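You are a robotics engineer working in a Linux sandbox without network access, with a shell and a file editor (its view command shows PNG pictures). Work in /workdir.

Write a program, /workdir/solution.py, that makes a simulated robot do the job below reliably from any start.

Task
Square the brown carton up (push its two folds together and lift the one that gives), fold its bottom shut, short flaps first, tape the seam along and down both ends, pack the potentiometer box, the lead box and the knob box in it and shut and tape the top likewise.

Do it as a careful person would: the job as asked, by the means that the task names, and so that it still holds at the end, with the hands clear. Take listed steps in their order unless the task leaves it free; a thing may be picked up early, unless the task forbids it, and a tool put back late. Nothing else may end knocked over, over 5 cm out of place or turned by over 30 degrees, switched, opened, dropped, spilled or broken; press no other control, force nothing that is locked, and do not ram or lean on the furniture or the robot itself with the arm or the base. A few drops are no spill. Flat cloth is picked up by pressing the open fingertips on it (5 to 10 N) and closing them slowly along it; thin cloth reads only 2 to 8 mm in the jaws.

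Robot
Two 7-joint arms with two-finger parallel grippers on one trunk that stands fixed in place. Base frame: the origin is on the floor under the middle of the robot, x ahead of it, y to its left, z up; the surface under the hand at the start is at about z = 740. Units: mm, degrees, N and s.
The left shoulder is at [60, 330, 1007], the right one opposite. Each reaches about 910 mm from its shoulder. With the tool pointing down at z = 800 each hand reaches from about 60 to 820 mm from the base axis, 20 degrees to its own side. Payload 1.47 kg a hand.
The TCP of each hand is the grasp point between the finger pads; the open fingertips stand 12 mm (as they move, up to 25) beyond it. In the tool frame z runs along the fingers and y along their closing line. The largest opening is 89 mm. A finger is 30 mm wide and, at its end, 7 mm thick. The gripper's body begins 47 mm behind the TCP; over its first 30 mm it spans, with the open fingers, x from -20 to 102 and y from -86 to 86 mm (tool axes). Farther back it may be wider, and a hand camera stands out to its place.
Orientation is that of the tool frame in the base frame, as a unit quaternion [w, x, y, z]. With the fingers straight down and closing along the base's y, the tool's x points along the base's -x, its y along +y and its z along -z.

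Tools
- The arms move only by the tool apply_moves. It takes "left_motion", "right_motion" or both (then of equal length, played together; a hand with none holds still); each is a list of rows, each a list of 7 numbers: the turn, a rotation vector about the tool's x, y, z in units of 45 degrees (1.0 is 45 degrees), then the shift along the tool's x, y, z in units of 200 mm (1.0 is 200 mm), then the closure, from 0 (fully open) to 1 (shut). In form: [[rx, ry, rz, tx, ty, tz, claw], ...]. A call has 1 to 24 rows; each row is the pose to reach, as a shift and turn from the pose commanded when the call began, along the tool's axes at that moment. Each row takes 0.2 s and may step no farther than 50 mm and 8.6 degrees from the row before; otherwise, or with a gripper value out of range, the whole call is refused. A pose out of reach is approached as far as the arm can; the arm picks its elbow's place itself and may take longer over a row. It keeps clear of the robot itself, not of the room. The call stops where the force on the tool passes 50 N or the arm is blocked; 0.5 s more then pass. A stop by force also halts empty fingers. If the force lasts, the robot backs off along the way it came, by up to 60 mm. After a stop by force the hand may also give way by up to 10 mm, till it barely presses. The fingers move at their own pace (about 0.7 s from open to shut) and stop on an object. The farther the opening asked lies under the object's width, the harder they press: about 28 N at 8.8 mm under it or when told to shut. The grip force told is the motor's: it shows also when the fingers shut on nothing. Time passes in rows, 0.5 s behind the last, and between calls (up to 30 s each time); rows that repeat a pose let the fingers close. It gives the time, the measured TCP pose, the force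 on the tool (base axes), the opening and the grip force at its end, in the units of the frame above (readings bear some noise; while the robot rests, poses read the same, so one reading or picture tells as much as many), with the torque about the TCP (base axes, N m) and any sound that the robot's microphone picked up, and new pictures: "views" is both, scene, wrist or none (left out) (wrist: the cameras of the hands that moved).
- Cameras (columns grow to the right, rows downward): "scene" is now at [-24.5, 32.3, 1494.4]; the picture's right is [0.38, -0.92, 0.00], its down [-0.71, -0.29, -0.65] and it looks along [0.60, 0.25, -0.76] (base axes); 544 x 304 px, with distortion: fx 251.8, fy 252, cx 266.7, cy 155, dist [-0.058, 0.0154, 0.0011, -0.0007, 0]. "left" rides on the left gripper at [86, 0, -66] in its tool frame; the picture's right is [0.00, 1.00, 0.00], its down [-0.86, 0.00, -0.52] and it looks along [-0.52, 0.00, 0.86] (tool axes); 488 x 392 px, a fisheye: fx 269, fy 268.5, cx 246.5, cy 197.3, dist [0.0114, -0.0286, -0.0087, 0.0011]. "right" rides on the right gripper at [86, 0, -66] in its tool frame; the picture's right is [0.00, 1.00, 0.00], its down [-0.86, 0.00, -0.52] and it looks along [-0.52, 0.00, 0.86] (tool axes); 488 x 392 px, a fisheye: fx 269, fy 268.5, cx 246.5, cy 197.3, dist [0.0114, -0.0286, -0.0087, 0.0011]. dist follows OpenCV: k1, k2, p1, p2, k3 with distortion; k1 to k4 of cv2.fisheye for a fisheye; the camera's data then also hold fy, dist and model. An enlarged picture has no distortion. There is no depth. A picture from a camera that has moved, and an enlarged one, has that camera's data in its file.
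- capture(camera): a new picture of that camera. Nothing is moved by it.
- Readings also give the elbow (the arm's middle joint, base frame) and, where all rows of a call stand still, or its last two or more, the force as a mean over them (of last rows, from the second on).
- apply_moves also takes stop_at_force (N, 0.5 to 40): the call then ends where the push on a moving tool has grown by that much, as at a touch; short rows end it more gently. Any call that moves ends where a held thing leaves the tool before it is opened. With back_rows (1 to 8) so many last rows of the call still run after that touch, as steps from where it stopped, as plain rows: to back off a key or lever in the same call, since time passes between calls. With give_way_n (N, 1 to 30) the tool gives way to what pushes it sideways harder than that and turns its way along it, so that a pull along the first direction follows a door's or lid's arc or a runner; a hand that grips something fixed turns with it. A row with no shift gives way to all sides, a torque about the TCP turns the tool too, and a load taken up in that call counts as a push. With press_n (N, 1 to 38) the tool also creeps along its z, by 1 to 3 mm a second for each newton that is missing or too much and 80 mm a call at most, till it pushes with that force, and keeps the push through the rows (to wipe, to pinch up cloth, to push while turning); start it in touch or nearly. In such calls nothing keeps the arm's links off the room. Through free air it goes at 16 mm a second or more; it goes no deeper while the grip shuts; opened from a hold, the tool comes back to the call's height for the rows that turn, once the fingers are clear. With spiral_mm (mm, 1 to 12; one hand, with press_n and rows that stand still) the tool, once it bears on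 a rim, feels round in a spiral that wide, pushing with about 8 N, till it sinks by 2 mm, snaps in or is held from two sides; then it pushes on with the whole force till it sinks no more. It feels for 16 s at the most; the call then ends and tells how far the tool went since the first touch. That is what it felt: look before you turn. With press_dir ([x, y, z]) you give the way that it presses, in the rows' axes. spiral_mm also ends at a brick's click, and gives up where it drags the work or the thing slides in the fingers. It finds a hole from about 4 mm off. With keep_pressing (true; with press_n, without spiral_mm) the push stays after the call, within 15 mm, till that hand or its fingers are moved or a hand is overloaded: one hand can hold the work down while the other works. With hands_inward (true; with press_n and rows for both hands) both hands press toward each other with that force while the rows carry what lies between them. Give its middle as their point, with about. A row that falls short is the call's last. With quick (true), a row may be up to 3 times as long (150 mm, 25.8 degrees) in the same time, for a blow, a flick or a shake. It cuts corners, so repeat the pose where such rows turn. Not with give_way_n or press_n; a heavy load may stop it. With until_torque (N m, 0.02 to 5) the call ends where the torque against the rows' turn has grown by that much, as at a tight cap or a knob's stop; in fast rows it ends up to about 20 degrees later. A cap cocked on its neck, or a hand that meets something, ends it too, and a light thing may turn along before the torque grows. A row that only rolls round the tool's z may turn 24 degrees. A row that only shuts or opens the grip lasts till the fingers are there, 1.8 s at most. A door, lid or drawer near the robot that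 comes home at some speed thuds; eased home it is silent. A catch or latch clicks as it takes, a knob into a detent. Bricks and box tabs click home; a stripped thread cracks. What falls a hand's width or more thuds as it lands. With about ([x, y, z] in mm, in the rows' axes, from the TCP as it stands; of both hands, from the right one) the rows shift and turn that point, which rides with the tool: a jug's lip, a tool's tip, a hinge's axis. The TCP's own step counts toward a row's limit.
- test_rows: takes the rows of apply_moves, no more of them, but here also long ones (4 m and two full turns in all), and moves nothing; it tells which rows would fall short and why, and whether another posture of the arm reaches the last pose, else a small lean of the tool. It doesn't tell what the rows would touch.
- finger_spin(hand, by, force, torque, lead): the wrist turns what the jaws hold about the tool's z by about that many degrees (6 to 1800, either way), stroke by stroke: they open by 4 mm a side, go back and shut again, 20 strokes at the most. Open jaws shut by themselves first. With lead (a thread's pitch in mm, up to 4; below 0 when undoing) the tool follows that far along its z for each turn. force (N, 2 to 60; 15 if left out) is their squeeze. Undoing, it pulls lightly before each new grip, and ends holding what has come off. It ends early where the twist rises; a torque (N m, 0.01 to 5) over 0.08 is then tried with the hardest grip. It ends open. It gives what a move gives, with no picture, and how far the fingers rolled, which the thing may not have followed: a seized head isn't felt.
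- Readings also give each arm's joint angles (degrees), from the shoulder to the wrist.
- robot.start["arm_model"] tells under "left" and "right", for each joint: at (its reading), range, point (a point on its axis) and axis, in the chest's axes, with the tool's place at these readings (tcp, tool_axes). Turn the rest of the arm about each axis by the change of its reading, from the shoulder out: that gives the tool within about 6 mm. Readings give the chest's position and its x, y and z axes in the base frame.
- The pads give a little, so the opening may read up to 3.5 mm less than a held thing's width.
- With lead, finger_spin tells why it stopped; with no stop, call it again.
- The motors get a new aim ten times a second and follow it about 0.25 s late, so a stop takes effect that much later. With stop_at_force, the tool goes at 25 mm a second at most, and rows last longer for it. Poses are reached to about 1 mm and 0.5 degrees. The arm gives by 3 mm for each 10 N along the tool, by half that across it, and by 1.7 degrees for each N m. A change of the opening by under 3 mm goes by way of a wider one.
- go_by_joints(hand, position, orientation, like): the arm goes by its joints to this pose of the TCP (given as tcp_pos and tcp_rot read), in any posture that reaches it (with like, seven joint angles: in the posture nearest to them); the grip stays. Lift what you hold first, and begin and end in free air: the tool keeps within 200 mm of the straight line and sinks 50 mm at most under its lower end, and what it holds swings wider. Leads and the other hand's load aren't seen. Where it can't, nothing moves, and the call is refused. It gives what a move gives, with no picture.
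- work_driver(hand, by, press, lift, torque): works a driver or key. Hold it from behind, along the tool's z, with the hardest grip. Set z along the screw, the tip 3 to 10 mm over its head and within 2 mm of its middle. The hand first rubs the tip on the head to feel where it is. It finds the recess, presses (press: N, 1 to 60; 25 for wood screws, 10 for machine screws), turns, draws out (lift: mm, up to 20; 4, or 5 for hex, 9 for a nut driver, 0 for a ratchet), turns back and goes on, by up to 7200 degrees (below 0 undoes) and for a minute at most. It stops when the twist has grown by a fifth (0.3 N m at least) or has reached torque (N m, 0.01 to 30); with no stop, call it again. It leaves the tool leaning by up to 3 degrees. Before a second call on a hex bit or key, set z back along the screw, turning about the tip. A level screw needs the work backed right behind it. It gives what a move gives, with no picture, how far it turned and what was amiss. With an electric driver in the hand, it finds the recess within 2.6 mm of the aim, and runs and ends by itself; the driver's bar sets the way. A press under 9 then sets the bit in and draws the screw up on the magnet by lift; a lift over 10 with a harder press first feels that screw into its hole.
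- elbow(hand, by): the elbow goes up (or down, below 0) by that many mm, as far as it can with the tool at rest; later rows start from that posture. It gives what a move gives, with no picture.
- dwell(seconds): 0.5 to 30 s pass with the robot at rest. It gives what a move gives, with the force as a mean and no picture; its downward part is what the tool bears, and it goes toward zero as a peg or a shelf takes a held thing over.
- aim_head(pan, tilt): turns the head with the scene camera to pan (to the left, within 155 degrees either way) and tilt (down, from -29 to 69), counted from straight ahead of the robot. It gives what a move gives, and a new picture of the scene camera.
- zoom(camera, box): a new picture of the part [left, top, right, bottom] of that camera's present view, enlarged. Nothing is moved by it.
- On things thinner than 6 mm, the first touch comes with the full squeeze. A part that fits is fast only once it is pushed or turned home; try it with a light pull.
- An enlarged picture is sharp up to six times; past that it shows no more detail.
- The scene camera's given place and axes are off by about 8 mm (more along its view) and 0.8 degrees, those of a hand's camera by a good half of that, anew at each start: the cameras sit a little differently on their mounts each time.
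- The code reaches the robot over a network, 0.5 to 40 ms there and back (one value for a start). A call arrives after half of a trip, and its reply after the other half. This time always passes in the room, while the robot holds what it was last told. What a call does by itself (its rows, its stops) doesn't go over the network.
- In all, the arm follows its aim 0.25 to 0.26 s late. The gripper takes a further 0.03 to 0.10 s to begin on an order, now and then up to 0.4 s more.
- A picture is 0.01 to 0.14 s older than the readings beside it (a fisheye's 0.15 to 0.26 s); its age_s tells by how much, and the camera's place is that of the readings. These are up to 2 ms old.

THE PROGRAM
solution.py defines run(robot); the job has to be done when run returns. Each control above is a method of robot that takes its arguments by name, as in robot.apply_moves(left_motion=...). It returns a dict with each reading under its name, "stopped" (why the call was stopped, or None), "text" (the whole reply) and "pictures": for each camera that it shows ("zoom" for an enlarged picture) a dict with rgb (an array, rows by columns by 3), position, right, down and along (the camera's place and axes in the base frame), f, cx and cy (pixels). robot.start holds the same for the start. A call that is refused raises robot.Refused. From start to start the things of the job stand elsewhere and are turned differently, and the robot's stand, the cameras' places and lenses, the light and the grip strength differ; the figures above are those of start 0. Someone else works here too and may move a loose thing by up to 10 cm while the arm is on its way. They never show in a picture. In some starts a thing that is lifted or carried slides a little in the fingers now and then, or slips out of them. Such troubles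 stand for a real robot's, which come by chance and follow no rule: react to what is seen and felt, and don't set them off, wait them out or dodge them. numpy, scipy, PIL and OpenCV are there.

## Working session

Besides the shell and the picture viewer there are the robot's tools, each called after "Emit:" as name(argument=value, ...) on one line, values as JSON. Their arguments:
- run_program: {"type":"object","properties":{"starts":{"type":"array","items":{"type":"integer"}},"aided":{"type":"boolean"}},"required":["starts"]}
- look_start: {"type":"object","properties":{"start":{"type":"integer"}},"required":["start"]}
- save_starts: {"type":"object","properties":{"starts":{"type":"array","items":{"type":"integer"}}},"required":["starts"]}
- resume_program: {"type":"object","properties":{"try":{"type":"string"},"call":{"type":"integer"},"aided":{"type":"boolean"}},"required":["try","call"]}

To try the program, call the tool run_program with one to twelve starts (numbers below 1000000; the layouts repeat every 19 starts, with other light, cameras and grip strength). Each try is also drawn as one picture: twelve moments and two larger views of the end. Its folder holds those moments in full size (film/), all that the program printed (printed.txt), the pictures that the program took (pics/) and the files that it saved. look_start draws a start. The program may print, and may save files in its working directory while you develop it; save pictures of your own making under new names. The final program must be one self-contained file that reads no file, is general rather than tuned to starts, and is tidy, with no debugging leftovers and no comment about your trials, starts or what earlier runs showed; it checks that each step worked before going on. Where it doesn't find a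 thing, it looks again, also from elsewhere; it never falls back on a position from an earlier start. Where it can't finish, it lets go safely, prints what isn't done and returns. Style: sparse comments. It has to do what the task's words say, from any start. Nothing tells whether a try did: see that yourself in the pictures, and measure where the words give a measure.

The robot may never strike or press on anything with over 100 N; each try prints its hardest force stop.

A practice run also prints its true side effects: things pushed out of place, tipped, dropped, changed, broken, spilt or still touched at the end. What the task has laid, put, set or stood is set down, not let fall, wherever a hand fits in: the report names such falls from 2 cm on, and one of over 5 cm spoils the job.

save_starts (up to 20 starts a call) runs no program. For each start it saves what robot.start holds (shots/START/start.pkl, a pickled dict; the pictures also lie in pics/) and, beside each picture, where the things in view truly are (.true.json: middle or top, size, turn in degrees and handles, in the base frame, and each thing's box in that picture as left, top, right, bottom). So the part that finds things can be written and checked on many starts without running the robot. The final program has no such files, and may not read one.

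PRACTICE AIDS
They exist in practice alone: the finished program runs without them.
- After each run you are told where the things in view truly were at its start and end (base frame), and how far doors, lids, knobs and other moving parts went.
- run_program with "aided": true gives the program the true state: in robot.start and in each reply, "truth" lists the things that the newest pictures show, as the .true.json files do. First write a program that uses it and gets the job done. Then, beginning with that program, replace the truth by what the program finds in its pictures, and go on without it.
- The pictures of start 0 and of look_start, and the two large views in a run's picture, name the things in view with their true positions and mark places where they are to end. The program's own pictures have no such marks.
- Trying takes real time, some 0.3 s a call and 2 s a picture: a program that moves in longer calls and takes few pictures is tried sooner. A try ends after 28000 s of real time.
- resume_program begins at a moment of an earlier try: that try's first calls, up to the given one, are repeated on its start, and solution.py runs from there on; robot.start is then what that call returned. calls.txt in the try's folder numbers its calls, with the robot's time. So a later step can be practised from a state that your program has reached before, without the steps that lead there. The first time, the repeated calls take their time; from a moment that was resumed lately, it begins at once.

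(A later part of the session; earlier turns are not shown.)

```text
truly, at the end (base frame, mm): brown carton middle [515.0, -28.0, 866.0], turned 3.0 degrees; potentiometer box middle [280.0, 212.0, 760.0], turned 80.0 degrees; brown carton inside top [511.0, 48.0, 911.0], turned 3.0 degrees; lead box middle [473.0, 255.0, 760.0], turned 47.0 degrees; knob box middle [639.0, 287.0, 760.0], turned -114.0 degrees; brown carton back bottom flap middle [515.0, 87.0, 917.0], turned to 90.3 degrees (shut 90.0, open 0.0); brown carton left bottom flap middle [440.0, 43.0, 910.0], turned to 94.8 degrees (shut 90.0, open 0.0); brown carton back wall middle [513.0, 125.0, 866.0], turned to 92.6 degrees (shut 90.0, open 0.0); brown carton front bottom flap middle [513.0, 10.0, 917.0], turned to 90.4 degrees (shut 90.0, open 0.0); brown carton right bottom flap middle [588.0, 54.0, 907.0], turned to 99.5 degrees (shut 90.0, open 0.0); brown carton left wall middle [402.0, 43.0, 866.0], turned to 87.4 degrees (shut 90.0, open 0.0); brown carton right wall middle [626.0, 55.0, 866.0], turned to 87.4 degrees (shut 90.0, open 0.0)
truly, parts that move: brown carton left top flap turns from 90 (shut) to 0 (open) degrees: 0 at the start, 0 to 0 on the way, -0 at the end; brown carton front top flap turns from 90 (shut) to 0 (open) degrees: 0 at the start, -1.3 to 0.4 on the way, 0.4 at the end; brown carton left wall turns from 90 (shut) to 0 (open) degrees: 2 at the start, 2 to 135 on the way, 87.4 at the end; brown carton back top flap turns from 90 (shut) to 0 (open) degrees: 0 at the start, -0.2 to 0.7 on the way, 0.4 at the end; brown carton back wall turns from 90 (shut) to 0 (open) degrees: 178 at the start, 45 to 178 on the way, 92.6 at the end; brown carton left bottom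 flap turns from 90 (shut) to 0 (open) degrees: 0 at the start, 0 to 163.6 on the way, 94.8 at the end; brown carton front bottom flap turns from 90 (shut) to 0 (open) degrees: 0 at the start, 0 to 90.4 on the way, 90.4 at the end; brown carton back bottom flap turns from 90 (shut) to 0 (open) degrees: 0 at the start, 0 to 90.5 on the way, 90.3 at the end
== end: call 364 t=674

start 4: the program ran to its end; ended at 722 s after 392 calls; force stops 0; side effects: none; picture: runs/065_start4/film.png
truly, at the start (base frame, mm): brown carton middle [427.0, 153.0, 742.0], turned -94.0 degrees; potentiometer box middle [356.0, 445.0, 760.0], turned -150.0 degrees; brown carton inside top [382.0, 156.0, 818.0], turned -94.0 degrees; lead box middle [499.0, 401.0, 760.0], turned 47.0 degrees; knob box middle [619.0, 473.0, 760.0], turned -107.0 degrees; brown carton back wall middle [415.0, 4.0, 751.0], turned to 178.0 degrees (shut 90.0, open 0.0); brown carton back top flap middle [504.0, -3.0, 751.0], turned to 0.0 degrees (shut 90.0, open 0.0); brown carton left wall middle [430.0, 188.0, 748.0], turned to 2.0 degrees (shut 90.0, open 0.0); brown carton front top flap middle [515.0, 146.0, 742.0], turned to 0.0 degrees (shut 90.0, open 0.0); brown carton left top flap middle [514.0, 182.0, 748.0], turned to 0.0 degrees (shut 90.0, open 0.0); brown carton back bottom flap middle [327.0, 10.0, 751.0], turned to 0.0 degrees (shut 90.0, open 0.0); brown carton front bottom flap middle [338.0, 160.0, 742.0], turned to 0.0 degrees (shut 90.0, open 0.0); brown carton left bottom flap middle [345.0, 195.0, 748.0], turned to 0.0 degrees (shut 90.0, open 0.0); red tape gun middle [509.0, -178.0, 769.0], turned -2.0 degrees; carton leaflet middle [817.0, -50.0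, 873.0], turned -98.0 degrees
truly, at the end (base frame, mm): brown carton middle [517.0, -43.0, 866.0], turned 3.0 degrees; potentiometer box middle [356.0, 445.0, 760.0], turned -150.0 degrees; brown carton inside top [513.0, 34.0, 911.0], turned 3.0 degrees; lead box middle [499.0, 401.0, 760.0], turned 47.0 degrees; knob box middle [619.0, 473.0, 760.0], turned -107.0 degrees; brown carton back bottom flap middle [518.0, 72.0, 917.0], turned to 90.3 degrees (shut 90.0, open 0.0); brown carton left bottom flap middle [443.0, 29.0, 911.0], turned to 93.2 degrees (shut 90.0, open 0.0); brown carton back wall middle [516.0, 111.0, 866.0], turned to 92.6 degrees (shut 90.0, open 0.0); brown carton front bottom flap middle [515.0, -5.0, 917.0], turned to 90.3 degrees (shut 90.0, open 0.0); brown carton right bottom flap middle [590.0, 39.0, 906.0], turned to 100.4 degrees (shut 90.0, open 0.0); brown carton left wall middle [404.0, 29.0, 866.0], turned to 87.4 degrees (shut 90.0, open 0.0)
truly, parts that move: brown carton back wall turns from 90 (shut) to 0 (open) degrees: 178 at the start, 45 to 178 on the way, 92.6 at the end; brown carton back top flap turns from 90 (shut) to 0 (open) degrees: 0 at the start, -0.5 to 0.7 on the way, 0.3 at the end; brown carton left wall turns from 90 (shut) to 0 (open) degrees: 2 at the start, 2 to 135 on the way, 87.4 at the end; brown carton front top flap turns from 90 (shut) to 0 (open) degrees: 0 at the start, -1.3 to 1.3 on the way, 0.6 at the end; brown carton left top flap turns from 90 (shut) to 0 (open) degrees: 0 at the start, 0 to 0 on the way, -0 at the end; brown carton back bottom flap turns from 90 (shut) to 0 (open) degrees: 0 at the start, 0 to 90.6 on the way, 90.3 at the end; brown carton front bottom flap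 turns from 90 (shut) to 0 (open) degrees: 0 at the start, 0 to 90.4 on the way, 90.3 at the end; brown carton left bottom flap turns from 90 (shut) to 0 (open) degrees: 0 at the start, 0 to 161.1 on the way, 93.2 at the end
== end: call 392 t=721

start 17: the program ran to its end; ended at 750 s after 416 calls; force stops 0; side effects: none; picture: runs/065_start17/film.png
truly, at the start (base frame, mm): brown carton middle [468.0, 87.0, 742.0], turned -90.0 degrees; potentiometer box middle [353.0, 400.0, 760.0], turned 176.0 degrees; brown carton inside top [423.0, 87.0, 818.0], turned -90.0 degrees; lead box middle [492.0, 354.0, 760.0], turned 102.0 degrees; knob box middle [649.0, 271.0, 760.0], turned 50.0 degrees; brown carton back wall middle [468.0, -62.0, 751.0], turned to 178.0 degrees (shut 90.0, open 0.0); brown carton back bottom flap middle [379.0, -62.0, 751.0], turned to 0.0 degrees (shut 90.0, open 0.0); brown carton back top flap middle [557.0, -62.0, 751.0], turned to 0.0 degrees (shut 90.0, open 0.0); brown carton left wall middle [468.0, 123.0, 748.0], turned to 2.0 degrees (shut 90.0, open 0.0); brown carton front bottom flap middle [379.0, 87.0, 742.0], turned to 0.0 degrees (shut 90.0, open 0.0); brown carton front top flap middle [557.0, 87.0, 742.0], turned to 0.0 degrees (shut 90.0, open 0.0); brown carton left bottom flap middle [383.0, 123.0, 748.0], turned to 0.0 degrees (shut 90.0, open 0.0); brown carton left top flap middle [553.0, 123.0, 748.0], turned to 0.0 degrees (shut 90.0, open 0.0); red tape gun middle [497.0, -324.0, 769.0], turned 10.0 degrees; carton leaflet middle [847.0, 13.0, 873.0], turned -90.0 degrees
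truly, at the end (base frame, mm): brown carton middle [510.0, -40.0, 866.0], turned 4.0 degrees; potentiometer box middle [353.0, 400.0, 760.0], turned 176.0 degrees; brown carton inside top [504.0, 37.0, 911.0], turned 4.0 degrees; lead box middle [492.0, 354.0, 760.0], turned 102.0 degrees; knob box middle [649.0, 271.0, 760.0], turned 50.0 degrees; brown carton back bottom flap middle [508.0, 76.0, 917.0], turned to 90.3 degrees (shut 90.0, open 0.0); brown carton back wall middle [505.0, 114.0, 866.0], turned to 92.6 degrees (shut 90.0, open 0.0); brown carton left bottom flap middle [434.0, 30.0, 911.0], turned to 93.8 degrees (shut 90.0, open 0.0); brown carton right bottom flap middle [581.0, 44.0, 906.0], turned to 100.2 degrees (shut 90.0, open 0.0); brown carton front bottom flap middle [507.0, -2.0, 917.0], turned to 90.4 degrees (shut 90.0, open 0.0); brown carton left wall middle [396.0, 29.0, 866.0], turned to 87.4 degrees (shut 90.0, open 0.0)
truly, parts that move: brown carton back wall turns from 90 (shut) to 0 (open) degrees: 178 at the start, 45 to 178 on the way, 92.6 at the end; brown carton back bottom flap turns from 90 (shut) to 0 (open) degrees: 0 at the start, 0 to 90.6 on the way, 90.3 at the end; brown carton back top flap turns from 90 (shut) to 0 (open) degrees: 0 at the start, -0.3 to 1.1 on the way, 0.1 at the end; brown carton left wall turns from 90 (shut) to 0 (open) degrees: 2 at the start, 2 to 135 on the way, 87.4 at the end; brown carton front bottom flap turns from 90 (shut) to 0 (open) degrees: 0 at the start, 0 to 90.4 on the way, 90.4 at the end; brown carton front top flap turns from 90 (shut) to 0 (open) degrees: 0 at the start, -0.9 to 1.7 on the way, 1.1 at the end; brown carton left bottom flap turns from 90 (shut) to 0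 (open) degrees: 0 at the start, 0 to 162.6 on the way, 93.8 at the end; brown carton left top flap turns from 90 (shut) to 0 (open) degrees: 0 at the start, 0 to 0 on the way, -0 at the end
== end: call 416 t=750

start 18: the program ran to its end; ended at 522 s after 298 calls; force stops 0; side effects: tape gun on the floor; picture: runs/065_start18/film.png
truly, at the start (base frame, mm): brown carton middle [576.0, 62.0, 742.0], turned -87.0 degrees; potentiometer box middle [616.0, 397.0, 760.0], turned 94.0 degrees; brown carton inside top [531.0, 60.0, 818.0], turned -87.0 degrees; lead box middle [715.0, 262.0, 760.0], turned 34.0 degrees; knob box middle [782.0, 390.0, 760.0], turned -137.0 degrees; brown carton back bottom flap middle [494.0, -92.0, 751.0], turned to 0.0 degrees (shut 90.0, open 0.0); brown carton front bottom flap middle [487.0, 57.0, 742.0], turned to 0.0 degrees (shut 90.0, open 0.0); brown carton back wall middle [583.0, -88.0, 751.0], turned to 178.0 degrees (shut 90.0, open 0.0); brown carton left bottom flap middle [489.0, 93.0, 748.0], turned to 0.0 degrees (shut 90.0, open 0.0); brown carton left wall middle [574.0, 97.0, 748.0], turned to 2.0 degrees (shut 90.0, open 0.0); brown carton back top flap middle [672.0, -83.0, 751.0], turned to 0.0 degrees (shut 90.0, open 0.0); brown carton front top flap middle [664.0, 66.0, 742.0], turned to 0.0 degrees (shut 90.0, open 0.0); brown carton left top flap middle [659.0, 101.0, 748.0], turned to 0.0 degrees (shut 90.0, open 0.0)
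truly, at the end (base frame, mm): brown carton middle [521.0, -37.0, 866.0], turned 0.0 degrees; potentiometer box middle [616.0, 397.0, 760.0], turned 94.0 degrees; brown carton inside top [521.0, 39.0, 911.0], turned 0.0 degrees; lead box middle [715.0, 262.0, 760.0], turned 34.0 degrees; knob box middle [782.0, 390.0, 760.0], turned -137.0 degrees; brown carton back bottom flap middle [527.0, 90.0, 945.0], turned to 44.1 degrees (shut 90.0, open 0.0); brown carton front bottom flap middle [521.0, -13.0, 946.0], turned to 40.4 degrees (shut 90.0, open 0.0); brown carton left bottom flap middle [450.0, 38.0, 911.0], turned to 93.4 degrees (shut 90.0, open 0.0); brown carton back wall middle [527.0, 116.0, 866.0], turned to 92.6 degrees (shut 90.0, open 0.0); brown carton right bottom flap middle [598.0, 41.0, 906.0], turned to 100.2 degrees (shut 90.0, open 0.0); brown carton left wall middle [412.0, 39.0, 866.0], turned to 87.4 degrees (shut 90.0, open 0.0)
truly, parts that move: brown carton back bottom flap turns from 90 (shut) to 0 (open) degrees: 0 at the start, 0 to 89.4 on the way, 44.1 at the end; brown carton front bottom flap turns from 90 (shut) to 0 (open) degrees: 0 at the start, 0 to 82.4 on the way, 40.4 at the end; brown carton back wall turns from 90 (shut) to 0 (open) degrees: 178 at the start, 45 to 178 on the way, 92.6 at the end; brown carton left bottom flap turns from 90 (shut) to 0 (open) degrees: 0 at the start, 0 to 161.6 on the way, 93.4 at the end; brown carton left wall turns from 90 (shut) to 0 (open) degrees: 2 at the start, 2 to 135 on the way, 87.4 at the end; brown carton back top flap turns from 90 (shut) to 0 (open) degrees: 0 at the start, 0 to 2 on the way, 1.9 at the end; brown carton front top flap turns from 90 (shut) to 0 (open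) degrees: 0 at the start, -1.3 to 0.7 on the way, -1 at the end; brown carton left top flap turns from 90 (shut) to 0 (open) degrees: 0 at the start, -0.1 to 0 on the way, -0.1 at the end
Trouble: the tape gun lies out of reach
Trouble: the tape gun lies out of reach
Trouble: the tape gun lies out of reach
FAILED ['File "solution.py", line 767, in attempt', 'File "solution.py", line 1183, in tidy_gun', 'File "solution.py", line 1249, in pull_gun', 'File

start 36: the program ran to its end; ended at 786 s after 436 calls; force stops 0; side effects: none; picture: runs/065_start36/film.png
truly, at the start (base frame, mm): brown carton middle [468.0, 87.0, 742.0], turned -90.0 degrees; potentiometer box middle [353.0, 400.0, 760.0], turned 176.0 degrees; brown carton inside top [423.0, 87.0, 818.0], turned -90.0 degrees; lead box middle [492.0, 354.0, 760.0], turned 102.0 degrees; knob box middle [649.0, 271.0, 760.0], turned 50.0 degrees; brown carton back wall middle [468.0, -62.0, 751.0], turned to 178.0 degrees (shut 90.0, open 0.0); brown carton back bottom flap middle [379.0, -62.0, 751.0], turned to 0.0 degrees (shut 90.0, open 0.0); brown carton back top flap middle [557.0, -62.0, 751.0], turned to 0.0 degrees (shut 90.0, open 0.0); brown carton left wall middle [468.0, 123.0, 748.0], turned to 2.0 degrees (shut 90.0, open 0.0); brown carton front bottom flap middle [379.0, 87.0, 742.0], turned to 0.0 degrees (shut 90.0, open 0.0); brown carton front top flap middle [557.0, 87.0, 742.0], turned to 0.0 degrees (shut 90.0, open 0.0); brown carton left bottom flap middle [383.0, 123.0, 748.0], turned to 0.0 degrees (shut 90.0, open 0.0); brown carton left top flap middle [553.0, 123.0, 748.0], turned to 0.0 degrees (shut 90.0, open 0.0); red tape gun middle [497.0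, -324.0, 769.0], turned 10.0 degrees; carton leaflet middle [847.0, 13.0, 873.0], turned -90.0 degrees
truly, at the end (base frame, mm): brown carton middle [515.0, -45.0, 866.0], turned 2.0 degrees; potentiometer box middle [353.0, 400.0, 760.0], turned 176.0 degrees; brown carton inside top [512.0, 32.0, 911.0], turned 2.0 degrees; lead box middle [492.0, 354.0, 760.0], turned 102.0 degrees; knob box middle [649.0, 271.0, 760.0], turned 50.0 degrees; brown carton back bottom flap middle [517.0, 71.0, 917.0], turned to 90.3 degrees (shut 90.0, open 0.0); brown carton left bottom flap middle [442.0, 27.0, 911.0], turned to 92.9 degrees (shut 90.0, open 0.0); brown carton back wall middle [516.0, 109.0, 866.0], turned to 92.6 degrees (shut 90.0, open 0.0); brown carton front bottom flap middle [514.0, -7.0, 917.0], turned to 90.3 degrees (shut 90.0, open 0.0); brown carton right bottom flap middle [590.0, 37.0, 907.0], turned to 100.1 degrees (shut 90.0, open 0.0); brown carton left wall middle [404.0, 28.0, 866.0], turned to 87.4 degrees (shut 90.0, open 0.0)
truly, parts that move: brown carton back wall turns from 90 (shut) to 0 (open) degrees: 178 at the start, 45 to 178 on the way, 92.6 at the end; brown carton back bottom flap turns from 90 (shut) to 0 (open) degrees: 0 at the start, 0 to 90.6 on the way, 90.3 at the end; brown carton back top flap turns from 90 (shut) to 0 (open) degrees: 0 at the start, -0.5 to 0.8 on the way, 0.5 at the end; brown carton left wall turns from 90 (shut) to 0 (open) degrees: 2 at the start, 2 to 135 on the way, 87.4 at the end; brown carton front bottom flap turns from 90 (shut) to 0 (open) degrees: 0 at the start, 0 to 90.4 on the way, 90.3 at the end; brown carton front top flap turns from 90 (shut) to 0 (open) degrees: 0 at the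 start, -0.4 to 1 on the way, 0.8 at the end; brown carton left bottom flap turns from 90 (shut) to 0 (open) degrees: 0 at the start, 0 to 160.8 on the way, 92.9 at the end; brown carton left top flap turns from 90 (shut) to 0 (open) degrees: 0 at the start, 0 to 0 on the way, -0 at the end
== end: call 436 t=786

start 7: the program ran to its end; ended at 796 s after 446 calls; force stops 0; side effects: none; picture: runs/065_start7/film.png
truly, at the start (base frame, mm): brown carton middle [387.0, 84.0, 742.0], turned -53.0 degrees; potentiometer box middle [322.0, 373.0, 760.0], turned 36.0 degrees; brown carton inside top [352.0, 57.0, 818.0], turned -53.0 degrees; lead box middle [499.0, 290.0, 760.0], turned 115.0 degrees; knob box middle [621.0, 297.0, 760.0], turned -51.0 degrees; brown carton back top flap middle [549.0, 19.0, 751.0], turned to 0.0 degrees (shut 90.0, open 0.0); brown carton back wall middle [478.0, -35.0, 751.0], turned to 178.0 degrees (shut 90.0, open 0.0); carton leaflet middle [762.0, -34.0, 873.0], turned -106.0 degrees; brown carton back bottom flap middle [408.0, -89.0, 751.0], turned to 0.0 degrees (shut 90.0, open 0.0); brown carton front top flap middle [458.0, 138.0, 742.0], turned to 0.0 degrees (shut 90.0, open 0.0); brown carton left top flap middle [434.0, 164.0, 748.0], turned to 0.0 degrees (shut 90.0, open 0.0); brown carton left wall middle [366.0, 112.0, 748.0], turned to 2.0 degrees (shut 90.0, open 0.0); brown carton front bottom flap middle [317.0, 30.0, 742.0], turned to 0.0 degrees (shut 90.0, open 0.0); brown carton left bottom flap middle [299.0, 61.0, 748.0], turned to 0.0 degrees (shut 90.0, open 0.0)
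truly, at the end (base frame, mm): brown carton middle [489.0, -37.0, 866.0], turned 1.0 degrees; potentiometer box middle [322.0, 373.0, 760.0], turned 36.0 degrees; brown carton inside top [487.0, 40.0, 911.0], turned 1.0 degrees; lead box middle [503.0, 301.0, 760.0], turned 120.0 degrees; knob box middle [621.0, 297.0, 760.0], turned -51.0 degrees; brown carton back bottom flap middle [490.0, 79.0, 917.0], turned to 90.2 degrees (shut 90.0, open 0.0); brown carton back wall middle [489.0, 117.0, 866.0], turned to 91.6 degrees (shut 90.0, open 0.0); brown carton left bottom flap middle [415.0, 37.0, 911.0], turned to 93.2 degrees (shut 90.0, open 0.0); brown carton right bottom flap middle [563.0, 43.0, 906.0], turned to 100.2 degrees (shut 90.0, open 0.0); brown carton front bottom flap middle [488.0, 1.0, 917.0], turned to 90.4 degrees (shut 90.0, open 0.0); brown carton left wall middle [377.0, 37.0, 866.0], turned to 88.4 degrees (shut 90.0, open 0.0); brown carton right wall middle [600.0, 43.0, 866.0], turned to 88.4 degrees (shut 90.0, open 0.0)
truly, parts that move: brown carton back top flap turns from 90 (shut) to 0 (open) degrees: 0 at the start, 0 to 0.4 on the way, 0.4 at the end; brown carton back wall turns from 90 (shut) to 0 (open) degrees: 178 at the start, 45 to 178 on the way, 91.6 at the end; brown carton back bottom flap turns from 90 (shut) to 0 (open) degrees: 0 at the start, 0 to 90.5 on the way, 90.2 at the end; brown carton front top flap turns from 90 (shut) to 0 (open) degrees: 0 at the start, -1.1 to 0.2 on the way, 0.2 at the end; brown carton left top flap turns from 90 (shut) to 0 (open) degrees: 0 at the start, 0 to 0 on the way, -0 at the end; brown carton left wall turns from 90 (shut) to 0 (open) degrees: 2 at the start, 2 to 135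 on the way, 88.4 at the end; brown carton front bottom flap turns from 90 (shut) to 0 (open) degrees: 0 at the start, 0 to 90.5 on the way, 90.4 at the end; brown carton left bottom flap turns from 90 (shut) to 0 (open) degrees: 0 at the start, 0 to 161.5 on the way, 93.2 at the end
== end: call 446 t=795

start 12: the program ran to its end; ended at 458 s after 257 calls; force stops 0; side effects: tape gun on the floor; picture: runs/065_start12/film.png
truly, at the start (base frame, mm): brown carton middle [571.0, 145.0, 742.0], turned -91.0 degrees; potentiometer box middle [525.0, 340.0, 760.0], turned -23.0 degrees; brown carton inside top [526.0, 146.0, 818.0], turned -91.0 degrees; lead box middle [640.0, 471.0, 760.0], turned -4.0 degrees; knob box middle [768.0, 386.0, 760.0], turned -93.0 degrees; brown carton back bottom flap middle [480.0, -3.0, 751.0], turned to 0.0 degrees (shut 90.0, open 0.0); brown carton back wall middle [569.0, -5.0, 751.0], turned to 178.0 degrees (shut 90.0, open 0.0); brown carton back top flap middle [657.0, -6.0, 751.0], turned to 0.0 degrees (shut 90.0, open 0.0); brown carton front bottom flap middle [482.0, 147.0, 742.0], turned to 0.0 degrees (shut 90.0, open 0.0); brown carton left bottom flap middle [487.0, 182.0, 748.0], turned to 0.0 degrees (shut 90.0, open 0.0); brown carton left wall middle [571.0, 180.0, 748.0], turned to 2.0 degrees (shut 90.0, open 0.0); brown carton front top flap middle [660.0, 144.0, 742.0], turned to 0.0 degrees (shut 90.0, open 0.0); brown carton left top flap middle [656.0, 179.0, 748.0], turned to 0.0 degrees (shut 90.0, open 0.0); red tape gun middle [537.0, -296.0, 769.0], turned 36.0 degrees; carton leaflet middle [878.0, 49.0, 873.0], turned -97.0 degrees
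truly, at the end (base frame, mm): brown carton middle [508.0, -42.0, 866.0], turned -1.0 degrees; potentiometer box middle [525.0, 340.0, 760.0], turned -23.0 degrees; brown carton inside top [509.0, 35.0, 911.0], turned -1.0 degrees; lead box middle [640.0, 471.0, 760.0], turned -4.0 degrees; knob box middle [768.0, 386.0, 760.0], turned -93.0 degrees; brown carton back bottom flap middle [516.0, 85.0, 945.0], turned to 43.1 degrees (shut 90.0, open 0.0); brown carton front bottom flap middle [508.0, -16.0, 945.0], turned to 42.6 degrees (shut 90.0, open 0.0); brown carton left bottom flap middle [438.0, 34.0, 908.0], turned to 98.3 degrees (shut 90.0, open 0.0); brown carton back wall middle [516.0, 112.0, 866.0], turned to 92.6 degrees (shut 90.0, open 0.0); brown carton right bottom flap middle [587.0, 36.0, 906.0], turned to 100.6 degrees (shut 90.0, open 0.0); brown carton left wall middle [400.0, 36.0, 866.0], turned to 87.4 degrees (shut 90.0, open 0.0)
truly, parts that move: brown carton back bottom flap turns from 90 (shut) to 0 (open) degrees: 0 at the start, 0 to 87.3 on the way, 43.1 at the end; brown carton back wall turns from 90 (shut) to 0 (open) degrees: 178 at the start, 45 to 178 on the way, 92.6 at the end; brown carton back top flap turns from 90 (shut) to 0 (open) degrees: 0 at the start, -0.1 to 0.6 on the way, -0.1 at the end; brown carton front bottom flap turns from 90 (shut) to 0 (open) degrees: 0 at the start, 0 to 86.5 on the way, 42.6 at the end; brown carton left bottom flap turns from 90 (shut) to 0 (open) degrees: 0 at the start, 0 to 160.3 on the way, 98.3 at the end; brown carton left wall turns from 90 (shut) to 0 (open) degrees: 2 at the start, 2 to 135 on the way, 87.4 at the end; brown carton front top flap turns from 90 (shut)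 to 0 (open) degrees: 0 at the start, -0.7 to 0.6 on the way, 0.6 at the end; brown carton left top flap turns from 90 (shut) to 0 (open) degrees: 0 at the start, 0 to 0 on the way, -0 at the end
Trouble: the tape gun can't be seen
Trouble: the tape gun can't be seen
Trouble: the tape gun can't be seen
FAILED ['File "solution.py", line 773, in attempt', 'File "solution.py", line 767, in attempt', 'File "solution.py", line 1162, in tidy_gun', 'File "s

start 14: the program ran to its end; ended at 788 s after 497 calls; force stops 0; side effects: none; picture: runs/065_start14/film.png
truly, at the start (base frame, mm): brown carton middle [382.0, 128.0, 742.0], turned -98.0 degrees; potentiometer box middle [325.0, 390.0, 760.0], turned 173.0 degrees; brown carton inside top [338.0, 134.0, 818.0], turned -98.0 degrees; lead box middle [537.0, 288.0, 760.0], turned -113.0 degrees; knob box middle [616.0, 444.0, 760.0], turned 120.0 degrees; brown carton back top flap middle [449.0, -33.0, 751.0], turned to 0.0 degrees (shut 90.0, open 0.0); brown carton front top flap middle [470.0, 115.0, 742.0], turned to 0.0 degrees (shut 90.0, open 0.0); brown carton left top flap middle [471.0, 150.0, 748.0], turned to 0.0 degrees (shut 90.0, open 0.0); brown carton back wall middle [361.0, -21.0, 751.0], turned to 178.0 degrees (shut 90.0, open 0.0); brown carton left wall middle [387.0, 163.0, 748.0], turned to 2.0 degrees (shut 90.0, open 0.0); brown carton back bottom flap middle [273.0, -8.0, 751.0], turned to 0.0 degrees (shut 90.0, open 0.0); brown carton front bottom flap middle [294.0, 140.0, 742.0], turned to 0.0 degrees (shut 90.0, open 0.0); brown carton left bottom flap middle [303.0, 175.0, 748.0], turned to 0.0 degrees (shut 90.0, open 0.0); carton leaflet middle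 [779.0, 100.0, 873.0], turned -99.0 degrees
truly, at the end (base frame, mm): brown carton middle [484.0, -41.0, 866.0], turned 2.0 degrees; potentiometer box middle [325.0, 390.0, 760.0], turned 173.0 degrees; brown carton inside top [481.0, 36.0, 911.0], turned 2.0 degrees; lead box middle [538.0, 297.0, 760.0], turned -112.0 degrees; knob box middle [616.0, 444.0, 760.0], turned 120.0 degrees; brown carton back bottom flap middle [486.0, 75.0, 917.0], turned to 90.2 degrees (shut 90.0, open 0.0); brown carton back wall middle [485.0, 113.0, 866.0], turned to 92.6 degrees (shut 90.0, open 0.0); brown carton left bottom flap middle [411.0, 32.0, 912.0], turned to 92.1 degrees (shut 90.0, open 0.0); brown carton right bottom flap middle [558.0, 40.0, 906.0], turned to 100.4 degrees (shut 90.0, open 0.0); brown carton front bottom flap middle [482.0, -3.0, 917.0], turned to 90.3 degrees (shut 90.0, open 0.0); brown carton left wall middle [372.0, 32.0, 866.0], turned to 87.4 degrees (shut 90.0, open 0.0); brown carton right wall middle [596.0, 40.0, 866.0], turned to 87.4 degrees (shut 90.0, open 0.0)
truly, parts that move: brown carton back top flap turns from 90 (shut) to 0 (open) degrees: 0 at the start, -0.6 to 0.4 on the way, 0.1 at the end; brown carton front top flap turns from 90 (shut) to 0 (open) degrees: 0 at the start, -0.9 to 1 on the way, 0.6 at the end; brown carton left top flap turns from 90 (shut) to 0 (open) degrees: 0 at the start, 0 to 0 on the way, -0 at the end; brown carton back wall turns from 90 (shut) to 0 (open) degrees: 178 at the start, 45 to 178 on the way, 92.6 at the end; brown carton left wall turns from 90 (shut) to 0 (open) degrees: 2 at the start, 2 to 135 on the way, 87.4 at the end; brown carton back bottom flap turns from 90 (shut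) to 0 (open) degrees: 0 at the start, 0 to 90.5 on the way, 90.2 at the end; brown carton front bottom flap turns from 90 (shut) to 0 (open) degrees: 0 at the start, 0 to 90.4 on the way, 90.3 at the end; brown carton left bottom flap turns from 90 (shut) to 0 (open) degrees: 0 at the start, 0 to 159.1 on the way, 92.1 at the end
== end: call 497 t=788

start 15: the program ran to its end; ended at 759 s after 404 calls; force stops 0; side effects: none; picture: runs/065_start15/film.png
truly, at the start (base frame, mm): brown carton middle [442.0, -21.0, 742.0], turned -106.0 degrees; potentiometer box middle [440.0, 246.0, 760.0], turned 152.0 degrees; brown carton inside top [399.0, -9.0, 818.0], turned -106.0 degrees; lead box middle [659.0, 374.0, 760.0], turned 166.0 degrees; knob box middle [675.0, 253.0, 760.0], turned 17.0 degrees; brown carton left wall middle [452.0, 12.0, 748.0], turned to 2.0 degrees (shut 90.0, open 0.0); brown carton left top flap middle [533.0, -11.0, 748.0], turned to 0.0 degrees (shut 90.0, open 0.0); brown carton front top flap middle [527.0, -46.0, 742.0], turned to 0.0 degrees (shut 90.0, open 0.0); brown carton left bottom flap middle [370.0, 36.0, 748.0], turned to 0.0 degrees (shut 90.0, open 0.0); brown carton front bottom flap middle [356.0, 4.0, 742.0], turned to 0.0 degrees (shut 90.0, open 0.0); brown carton back wall middle [400.0, -165.0, 751.0], turned to 178.0 degrees (shut 90.0, open 0.0); brown carton back top flap middle [485.0, -190.0, 751.0], turned to 0.0 degrees (shut 90.0, open 0.0); brown carton back bottom flap middle [315.0, -140.0, 751.0], turned to 0.0 degrees (shut 90.0, open 0.0); carton leaflet middle [825.0, -30.0, 873.0], turned -78.0 degrees; red tape gun middle [527.0, -421.0, 769.0], turned 20.0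 degrees
truly, at the end (base frame, mm): brown carton middle [513.0, -43.0, 866.0], turned 1.0 degrees; potentiometer box middle [440.0, 246.0, 760.0], turned 152.0 degrees; brown carton inside top [511.0, 33.0, 911.0], turned 1.0 degrees; lead box middle [659.0, 374.0, 760.0], turned 166.0 degrees; knob box middle [675.0, 253.0, 760.0], turned 17.0 degrees; brown carton back bottom flap middle [517.0, 72.0, 917.0], turned to 90.2 degrees (shut 90.0, open 0.0); brown carton left bottom flap middle [441.0, 30.0, 912.0], turned to 92.3 degrees (shut 90.0, open 0.0); brown carton back wall middle [516.0, 110.0, 866.0], turned to 92.6 degrees (shut 90.0, open 0.0); brown carton front bottom flap middle [512.0, -5.0, 917.0], turned to 90.3 degrees (shut 90.0, open 0.0); brown carton right bottom flap middle [589.0, 37.0, 906.0], turned to 100.4 degrees (shut 90.0, open 0.0); brown carton left wall middle [403.0, 31.0, 866.0], turned to 87.4 degrees (shut 90.0, open 0.0)
truly, parts that move: brown carton left wall turns from 90 (shut) to 0 (open) degrees: 2 at the start, 2 to 135 on the way, 87.4 at the end; brown carton left top flap turns from 90 (shut) to 0 (open) degrees: 0 at the start, 0 to 0 on the way, -0 at the end; brown carton front top flap turns from 90 (shut) to 0 (open) degrees: 0 at the start, -1.3 to 1.7 on the way, 0.7 at the end; brown carton left bottom flap turns from 90 (shut) to 0 (open) degrees: 0 at the start, 0 to 159.3 on the way, 92.3 at the end; brown carton front bottom flap turns from 90 (shut) to 0 (open) degrees: 0 at the start, 0 to 90.4 on the way, 90.3 at the end; brown carton back wall turns from 90 (shut) to 0 (open) degrees: 178 at the start, 45 to 178 on the way, 92.6 at the end; brown carton back top flap turns from 90 (shut) to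 0 (open) degrees: 0 at the start, -0.8 to 0.4 on the way, 0.2 at the end; brown carton back bottom flap turns from 90 (shut) to 0 (open) degrees: 0 at the start, 0 to 90.5 on the way, 90.2 at the end
== end: call 404 t=759
```

```bash
cd /workdir; cat /tmp/d.sh; ls runs | tail -15
```

```text
#!/bin/bash
# d.sh [dir]: short view of a drop test's log
cd /workdir; d=${1:-$(ls -d runs/* | tail -1)}; echo $d
grep -v "^carton\|unmoved\|hands in\|^tape gun\|gripped\|  pinched\|trouble t\|in hand\|^== " $d/log.txt | sed -e 's/l e\[.*w89 r/r/' -e 's/\.[0-9]\([],]\)/\1/g' -e "s/('scene', 'right')//" -e 's/the force on the tool changed.*/FORCE/' -e 's/ \[0\.[0-9]*\]$//' -e 's/ e\[.*//' | cut -c1-150 | awk '{printf "%s%s", (/^DROP|^Trouble/?"\n":" |"), $0}' | tr -s ' '; echo
062_start101
063_start101
064_start101
065_start0
065_start1
065_start12
065_start14
065_start15
065_start17
065_start18
065_start2
065_start3
065_start36
065_start4
065_start7
```

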